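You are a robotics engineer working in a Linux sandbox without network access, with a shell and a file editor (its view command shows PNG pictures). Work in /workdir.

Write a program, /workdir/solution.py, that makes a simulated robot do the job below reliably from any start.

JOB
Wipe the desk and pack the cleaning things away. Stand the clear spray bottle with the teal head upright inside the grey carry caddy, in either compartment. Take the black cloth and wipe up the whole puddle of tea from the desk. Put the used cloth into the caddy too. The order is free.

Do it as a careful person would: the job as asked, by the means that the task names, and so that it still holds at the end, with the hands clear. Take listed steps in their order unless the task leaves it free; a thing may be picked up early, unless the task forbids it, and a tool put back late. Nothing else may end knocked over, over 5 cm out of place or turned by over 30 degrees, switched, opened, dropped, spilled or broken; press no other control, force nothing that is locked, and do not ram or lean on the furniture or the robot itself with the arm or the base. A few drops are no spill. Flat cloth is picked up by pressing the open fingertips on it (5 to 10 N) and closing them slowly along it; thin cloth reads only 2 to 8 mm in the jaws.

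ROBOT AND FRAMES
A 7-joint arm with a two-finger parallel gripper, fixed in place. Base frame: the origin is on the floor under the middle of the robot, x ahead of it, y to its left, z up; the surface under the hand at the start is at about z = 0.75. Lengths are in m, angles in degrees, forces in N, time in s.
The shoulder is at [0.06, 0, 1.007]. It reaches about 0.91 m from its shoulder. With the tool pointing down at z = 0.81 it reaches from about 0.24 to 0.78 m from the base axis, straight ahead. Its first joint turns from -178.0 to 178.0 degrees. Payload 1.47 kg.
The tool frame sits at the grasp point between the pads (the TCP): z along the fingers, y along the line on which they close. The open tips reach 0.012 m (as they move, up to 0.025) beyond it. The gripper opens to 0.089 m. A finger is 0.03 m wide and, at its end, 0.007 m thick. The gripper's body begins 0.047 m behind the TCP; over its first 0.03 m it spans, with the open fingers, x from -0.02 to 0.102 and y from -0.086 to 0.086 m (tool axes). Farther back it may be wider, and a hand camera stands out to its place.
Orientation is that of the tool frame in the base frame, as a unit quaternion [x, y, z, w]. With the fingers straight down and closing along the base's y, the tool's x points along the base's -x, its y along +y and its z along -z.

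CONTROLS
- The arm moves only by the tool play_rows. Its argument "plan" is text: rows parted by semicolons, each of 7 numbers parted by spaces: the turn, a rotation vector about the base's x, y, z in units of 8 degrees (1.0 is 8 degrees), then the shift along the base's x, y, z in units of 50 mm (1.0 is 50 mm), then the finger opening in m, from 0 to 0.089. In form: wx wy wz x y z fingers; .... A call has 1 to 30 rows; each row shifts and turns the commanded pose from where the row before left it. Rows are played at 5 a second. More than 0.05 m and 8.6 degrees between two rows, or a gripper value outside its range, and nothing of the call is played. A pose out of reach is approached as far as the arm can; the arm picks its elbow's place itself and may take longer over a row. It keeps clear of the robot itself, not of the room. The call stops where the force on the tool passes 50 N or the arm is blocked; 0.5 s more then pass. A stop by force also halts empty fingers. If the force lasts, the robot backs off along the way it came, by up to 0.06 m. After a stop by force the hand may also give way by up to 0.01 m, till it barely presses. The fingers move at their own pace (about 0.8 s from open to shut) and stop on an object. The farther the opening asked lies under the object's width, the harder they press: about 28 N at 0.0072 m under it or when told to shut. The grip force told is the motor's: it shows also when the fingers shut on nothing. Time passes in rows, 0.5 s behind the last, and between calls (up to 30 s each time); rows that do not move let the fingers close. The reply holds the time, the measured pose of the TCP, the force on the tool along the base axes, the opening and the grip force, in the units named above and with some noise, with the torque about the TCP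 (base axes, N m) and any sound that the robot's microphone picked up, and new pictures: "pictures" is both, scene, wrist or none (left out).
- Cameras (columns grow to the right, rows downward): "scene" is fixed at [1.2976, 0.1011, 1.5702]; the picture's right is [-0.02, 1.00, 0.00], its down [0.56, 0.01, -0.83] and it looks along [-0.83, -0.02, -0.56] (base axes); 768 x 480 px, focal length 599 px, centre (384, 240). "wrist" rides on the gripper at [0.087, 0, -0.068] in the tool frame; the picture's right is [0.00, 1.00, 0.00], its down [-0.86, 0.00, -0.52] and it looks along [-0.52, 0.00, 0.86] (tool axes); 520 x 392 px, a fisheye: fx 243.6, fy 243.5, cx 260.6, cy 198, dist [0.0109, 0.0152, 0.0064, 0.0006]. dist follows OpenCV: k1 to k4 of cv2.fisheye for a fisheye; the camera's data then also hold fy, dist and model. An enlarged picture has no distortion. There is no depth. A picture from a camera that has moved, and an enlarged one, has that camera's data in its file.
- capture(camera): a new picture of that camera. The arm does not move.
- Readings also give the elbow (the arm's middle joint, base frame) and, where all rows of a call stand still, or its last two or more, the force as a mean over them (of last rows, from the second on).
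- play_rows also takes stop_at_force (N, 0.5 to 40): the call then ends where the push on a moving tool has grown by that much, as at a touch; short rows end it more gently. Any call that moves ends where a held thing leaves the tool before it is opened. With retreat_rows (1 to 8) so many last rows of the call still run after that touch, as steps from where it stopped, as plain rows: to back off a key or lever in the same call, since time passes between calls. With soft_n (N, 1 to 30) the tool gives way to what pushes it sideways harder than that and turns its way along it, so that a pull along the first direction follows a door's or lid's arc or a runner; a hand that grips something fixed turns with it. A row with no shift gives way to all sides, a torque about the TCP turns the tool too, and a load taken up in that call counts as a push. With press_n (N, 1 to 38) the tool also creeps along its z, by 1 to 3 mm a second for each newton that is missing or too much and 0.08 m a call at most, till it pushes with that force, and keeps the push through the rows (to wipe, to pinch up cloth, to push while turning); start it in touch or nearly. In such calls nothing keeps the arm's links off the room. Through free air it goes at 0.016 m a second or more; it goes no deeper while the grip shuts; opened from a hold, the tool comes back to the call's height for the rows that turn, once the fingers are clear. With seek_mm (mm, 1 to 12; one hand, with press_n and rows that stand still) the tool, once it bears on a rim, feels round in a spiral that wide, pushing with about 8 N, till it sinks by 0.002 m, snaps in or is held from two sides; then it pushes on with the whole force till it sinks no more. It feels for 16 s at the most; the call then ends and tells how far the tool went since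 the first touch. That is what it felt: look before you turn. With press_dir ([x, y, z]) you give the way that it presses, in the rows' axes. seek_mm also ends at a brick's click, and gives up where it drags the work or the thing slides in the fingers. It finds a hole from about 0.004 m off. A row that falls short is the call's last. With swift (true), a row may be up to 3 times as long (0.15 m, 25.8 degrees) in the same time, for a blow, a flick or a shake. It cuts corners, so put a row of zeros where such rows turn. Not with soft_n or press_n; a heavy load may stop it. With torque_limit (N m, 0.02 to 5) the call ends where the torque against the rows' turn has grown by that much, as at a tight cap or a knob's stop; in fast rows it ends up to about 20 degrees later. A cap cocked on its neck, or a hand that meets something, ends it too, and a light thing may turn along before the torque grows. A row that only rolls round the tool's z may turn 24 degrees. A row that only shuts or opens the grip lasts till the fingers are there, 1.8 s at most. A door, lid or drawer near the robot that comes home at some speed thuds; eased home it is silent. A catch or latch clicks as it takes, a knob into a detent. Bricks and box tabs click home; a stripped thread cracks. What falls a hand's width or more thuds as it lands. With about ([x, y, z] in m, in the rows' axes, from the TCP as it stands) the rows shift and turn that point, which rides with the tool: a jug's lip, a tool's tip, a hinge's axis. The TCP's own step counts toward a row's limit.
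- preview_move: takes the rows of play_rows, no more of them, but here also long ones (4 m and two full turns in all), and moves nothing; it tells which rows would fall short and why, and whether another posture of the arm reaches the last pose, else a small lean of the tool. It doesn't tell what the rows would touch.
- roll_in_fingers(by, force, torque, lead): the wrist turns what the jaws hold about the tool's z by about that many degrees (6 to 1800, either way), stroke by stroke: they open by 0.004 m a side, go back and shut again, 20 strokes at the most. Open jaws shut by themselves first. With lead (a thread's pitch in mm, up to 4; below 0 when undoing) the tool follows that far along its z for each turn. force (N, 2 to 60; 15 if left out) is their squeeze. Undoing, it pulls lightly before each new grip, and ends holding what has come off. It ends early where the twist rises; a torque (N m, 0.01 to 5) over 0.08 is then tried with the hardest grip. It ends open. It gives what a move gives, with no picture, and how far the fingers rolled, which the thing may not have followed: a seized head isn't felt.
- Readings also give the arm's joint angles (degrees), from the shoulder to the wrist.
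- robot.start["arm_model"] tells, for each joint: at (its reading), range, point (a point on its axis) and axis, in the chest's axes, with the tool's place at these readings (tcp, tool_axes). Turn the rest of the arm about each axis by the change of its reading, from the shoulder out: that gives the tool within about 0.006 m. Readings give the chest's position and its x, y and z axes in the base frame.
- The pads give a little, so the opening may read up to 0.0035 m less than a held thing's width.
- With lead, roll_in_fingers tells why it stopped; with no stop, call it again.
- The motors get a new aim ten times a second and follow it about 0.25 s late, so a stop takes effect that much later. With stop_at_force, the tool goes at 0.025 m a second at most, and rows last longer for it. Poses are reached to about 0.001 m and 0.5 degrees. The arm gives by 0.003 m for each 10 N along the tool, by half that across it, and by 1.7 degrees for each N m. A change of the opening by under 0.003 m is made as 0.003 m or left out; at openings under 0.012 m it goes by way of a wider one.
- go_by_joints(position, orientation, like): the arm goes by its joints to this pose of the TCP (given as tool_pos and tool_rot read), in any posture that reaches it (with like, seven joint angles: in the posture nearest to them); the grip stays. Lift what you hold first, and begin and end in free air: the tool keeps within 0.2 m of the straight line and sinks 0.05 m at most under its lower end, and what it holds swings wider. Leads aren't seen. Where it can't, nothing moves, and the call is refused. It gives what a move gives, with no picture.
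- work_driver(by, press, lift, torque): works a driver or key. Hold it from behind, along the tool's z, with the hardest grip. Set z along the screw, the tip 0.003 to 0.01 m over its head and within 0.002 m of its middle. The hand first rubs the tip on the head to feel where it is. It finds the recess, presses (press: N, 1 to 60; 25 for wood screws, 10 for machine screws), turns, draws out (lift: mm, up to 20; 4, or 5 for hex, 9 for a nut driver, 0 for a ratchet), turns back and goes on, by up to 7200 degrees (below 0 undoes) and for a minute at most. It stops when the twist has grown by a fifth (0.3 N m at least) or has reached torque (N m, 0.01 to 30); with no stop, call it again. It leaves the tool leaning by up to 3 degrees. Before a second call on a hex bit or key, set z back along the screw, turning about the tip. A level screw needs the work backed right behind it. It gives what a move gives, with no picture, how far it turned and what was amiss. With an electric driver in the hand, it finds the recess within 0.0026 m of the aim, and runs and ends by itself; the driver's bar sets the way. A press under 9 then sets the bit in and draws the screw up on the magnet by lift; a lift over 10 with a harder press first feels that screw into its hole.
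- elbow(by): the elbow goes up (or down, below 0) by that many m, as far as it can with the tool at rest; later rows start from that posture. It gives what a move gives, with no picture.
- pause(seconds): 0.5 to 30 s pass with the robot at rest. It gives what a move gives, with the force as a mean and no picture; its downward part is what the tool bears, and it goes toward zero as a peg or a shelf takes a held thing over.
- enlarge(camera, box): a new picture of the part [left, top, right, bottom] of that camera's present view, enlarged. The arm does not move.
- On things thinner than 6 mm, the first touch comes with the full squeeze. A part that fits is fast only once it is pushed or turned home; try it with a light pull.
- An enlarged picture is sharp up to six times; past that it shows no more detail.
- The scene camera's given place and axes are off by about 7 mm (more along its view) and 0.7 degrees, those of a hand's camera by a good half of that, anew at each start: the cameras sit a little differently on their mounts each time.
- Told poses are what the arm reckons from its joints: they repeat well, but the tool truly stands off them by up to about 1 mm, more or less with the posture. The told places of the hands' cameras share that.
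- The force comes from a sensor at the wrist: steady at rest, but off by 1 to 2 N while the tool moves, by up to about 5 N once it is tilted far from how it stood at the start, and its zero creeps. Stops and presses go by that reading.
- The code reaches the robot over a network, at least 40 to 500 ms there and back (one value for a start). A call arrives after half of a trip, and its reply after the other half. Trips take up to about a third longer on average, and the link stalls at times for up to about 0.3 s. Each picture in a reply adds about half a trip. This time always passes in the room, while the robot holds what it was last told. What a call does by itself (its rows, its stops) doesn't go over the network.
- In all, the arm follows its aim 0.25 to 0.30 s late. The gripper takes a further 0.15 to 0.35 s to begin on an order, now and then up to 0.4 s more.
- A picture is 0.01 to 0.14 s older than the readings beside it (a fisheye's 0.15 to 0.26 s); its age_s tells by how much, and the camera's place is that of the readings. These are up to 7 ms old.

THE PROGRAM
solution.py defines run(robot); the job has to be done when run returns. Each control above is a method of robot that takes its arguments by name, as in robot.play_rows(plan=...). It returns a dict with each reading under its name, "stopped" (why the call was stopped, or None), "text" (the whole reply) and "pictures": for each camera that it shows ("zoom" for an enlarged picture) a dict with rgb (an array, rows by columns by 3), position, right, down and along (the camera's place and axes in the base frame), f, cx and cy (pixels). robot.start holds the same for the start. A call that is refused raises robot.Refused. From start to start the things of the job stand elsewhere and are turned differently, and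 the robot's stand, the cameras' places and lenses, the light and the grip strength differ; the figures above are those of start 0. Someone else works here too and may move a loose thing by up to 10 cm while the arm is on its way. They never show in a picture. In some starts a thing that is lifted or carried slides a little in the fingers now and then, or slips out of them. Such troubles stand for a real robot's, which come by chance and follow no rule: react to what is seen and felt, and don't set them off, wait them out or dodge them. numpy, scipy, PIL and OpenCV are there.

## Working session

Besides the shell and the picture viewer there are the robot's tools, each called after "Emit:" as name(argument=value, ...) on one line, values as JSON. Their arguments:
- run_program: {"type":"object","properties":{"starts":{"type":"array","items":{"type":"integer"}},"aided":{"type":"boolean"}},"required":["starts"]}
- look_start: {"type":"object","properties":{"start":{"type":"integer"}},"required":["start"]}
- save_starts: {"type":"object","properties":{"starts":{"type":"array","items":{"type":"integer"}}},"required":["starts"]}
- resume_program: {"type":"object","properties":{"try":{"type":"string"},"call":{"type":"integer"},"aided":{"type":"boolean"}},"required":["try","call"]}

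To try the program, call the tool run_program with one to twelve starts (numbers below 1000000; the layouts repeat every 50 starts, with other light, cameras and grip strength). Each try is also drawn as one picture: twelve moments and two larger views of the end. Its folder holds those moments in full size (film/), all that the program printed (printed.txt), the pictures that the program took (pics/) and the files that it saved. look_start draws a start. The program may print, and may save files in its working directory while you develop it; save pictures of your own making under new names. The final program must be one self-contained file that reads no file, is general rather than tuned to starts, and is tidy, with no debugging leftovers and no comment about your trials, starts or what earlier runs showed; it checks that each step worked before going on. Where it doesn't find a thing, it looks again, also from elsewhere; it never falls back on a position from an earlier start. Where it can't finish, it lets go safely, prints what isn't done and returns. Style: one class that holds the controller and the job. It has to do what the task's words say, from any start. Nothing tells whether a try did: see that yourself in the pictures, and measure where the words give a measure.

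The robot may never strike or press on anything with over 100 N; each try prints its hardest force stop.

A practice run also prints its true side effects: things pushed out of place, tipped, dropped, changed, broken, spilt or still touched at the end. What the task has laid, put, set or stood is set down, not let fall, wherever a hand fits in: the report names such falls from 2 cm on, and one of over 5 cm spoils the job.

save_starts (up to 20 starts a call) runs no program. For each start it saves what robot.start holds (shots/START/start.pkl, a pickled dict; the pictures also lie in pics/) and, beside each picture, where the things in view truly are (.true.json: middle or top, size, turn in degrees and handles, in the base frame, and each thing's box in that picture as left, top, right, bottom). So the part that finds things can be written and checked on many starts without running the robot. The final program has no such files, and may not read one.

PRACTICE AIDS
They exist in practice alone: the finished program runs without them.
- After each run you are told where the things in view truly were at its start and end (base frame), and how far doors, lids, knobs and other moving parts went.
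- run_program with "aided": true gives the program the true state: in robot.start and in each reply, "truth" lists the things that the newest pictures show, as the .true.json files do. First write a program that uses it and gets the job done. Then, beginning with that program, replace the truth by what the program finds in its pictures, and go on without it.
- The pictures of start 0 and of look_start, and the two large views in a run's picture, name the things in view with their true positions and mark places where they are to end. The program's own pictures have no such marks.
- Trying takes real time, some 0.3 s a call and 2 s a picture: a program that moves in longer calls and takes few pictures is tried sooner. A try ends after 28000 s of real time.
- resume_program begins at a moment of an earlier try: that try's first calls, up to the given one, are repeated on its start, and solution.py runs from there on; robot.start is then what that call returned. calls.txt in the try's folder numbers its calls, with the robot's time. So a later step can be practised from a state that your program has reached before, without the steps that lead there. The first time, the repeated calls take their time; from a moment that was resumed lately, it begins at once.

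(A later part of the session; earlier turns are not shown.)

View /workdir/v/a.png

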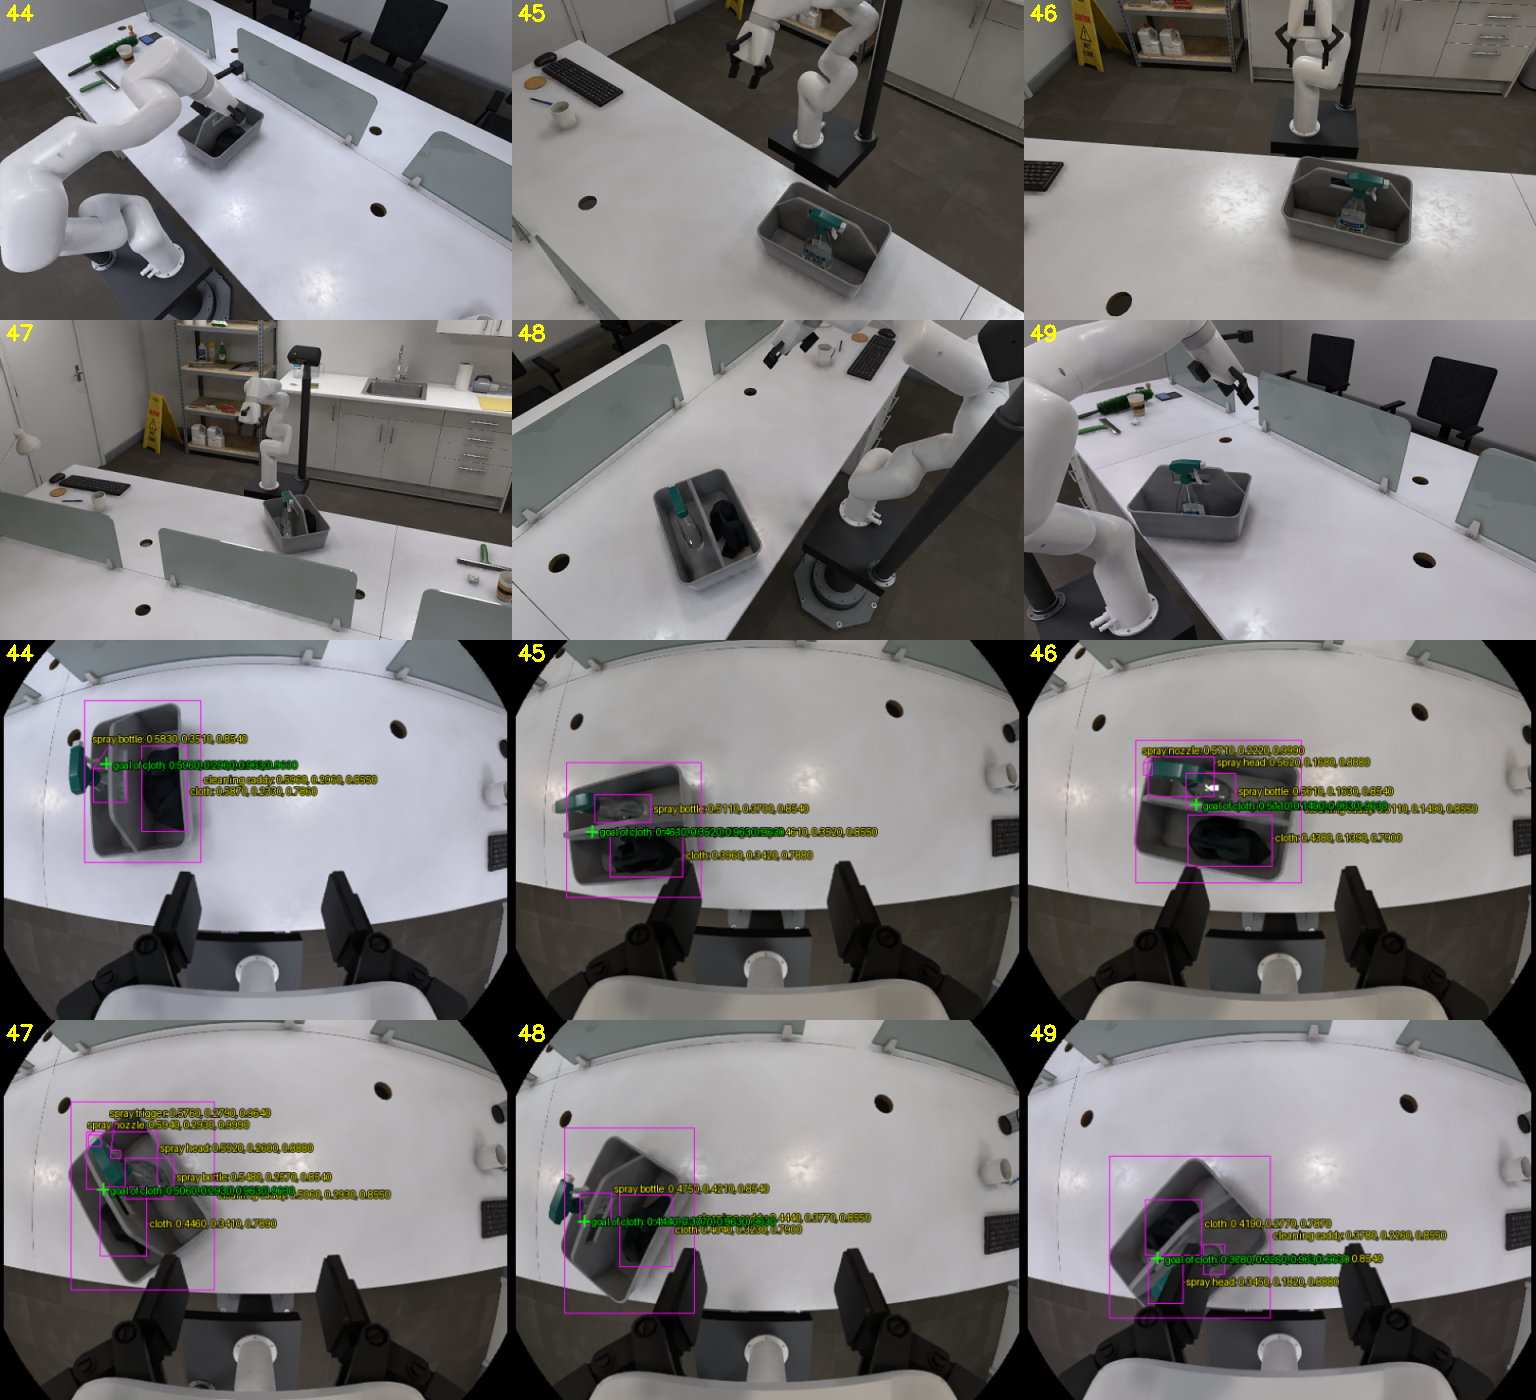

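View /workdir/v/b.png

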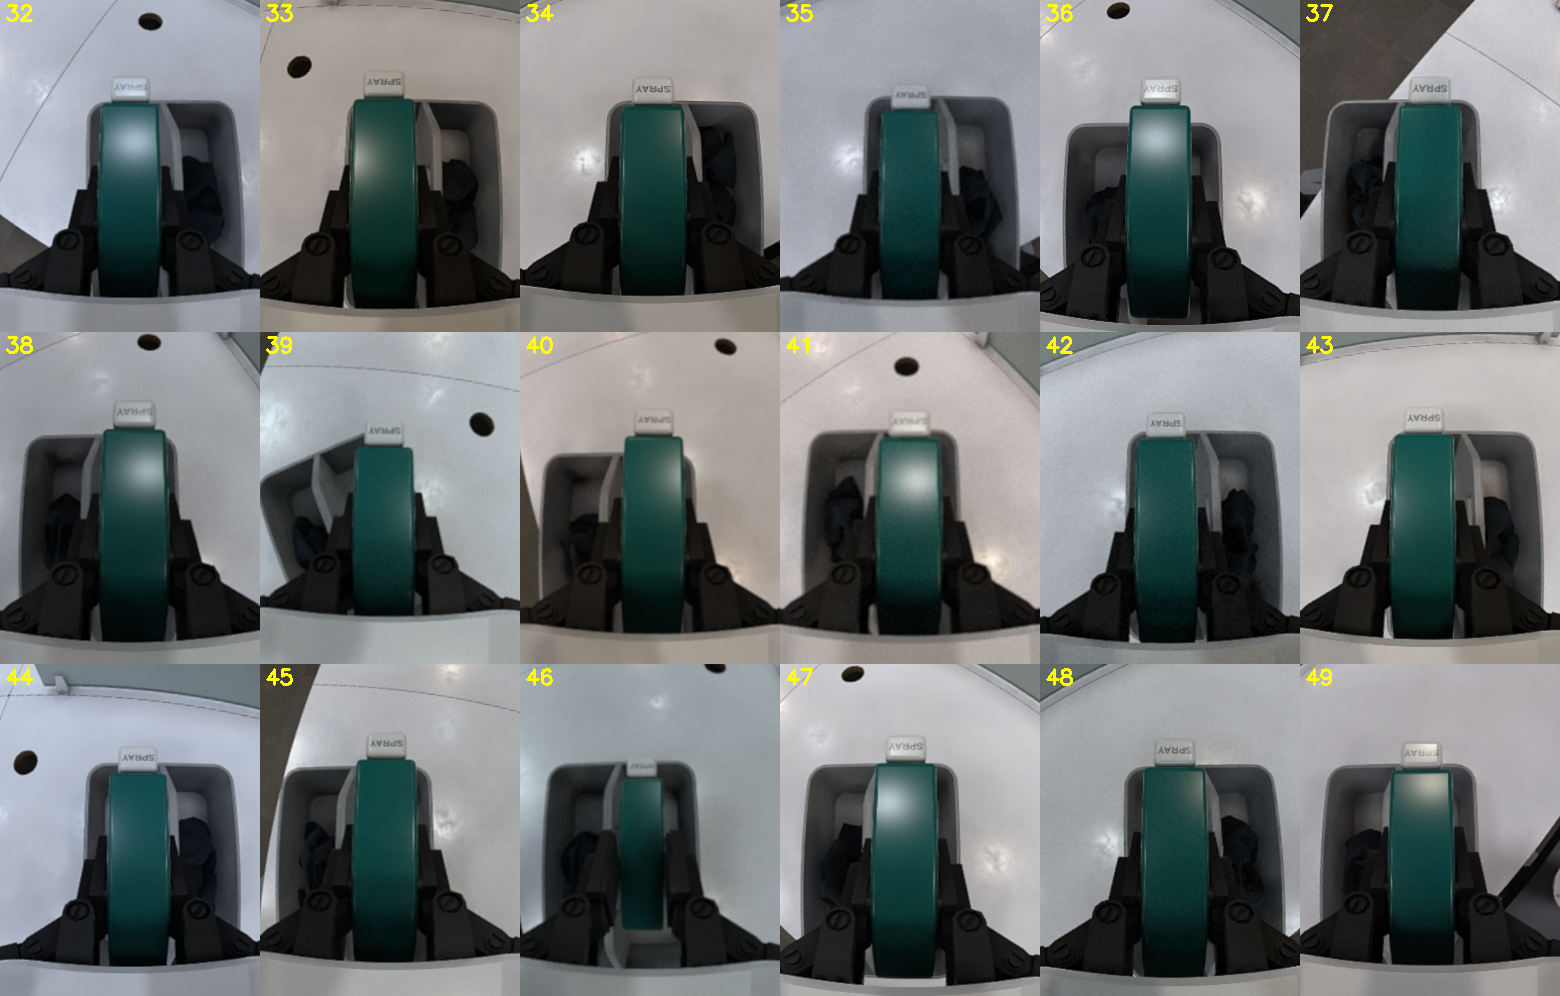

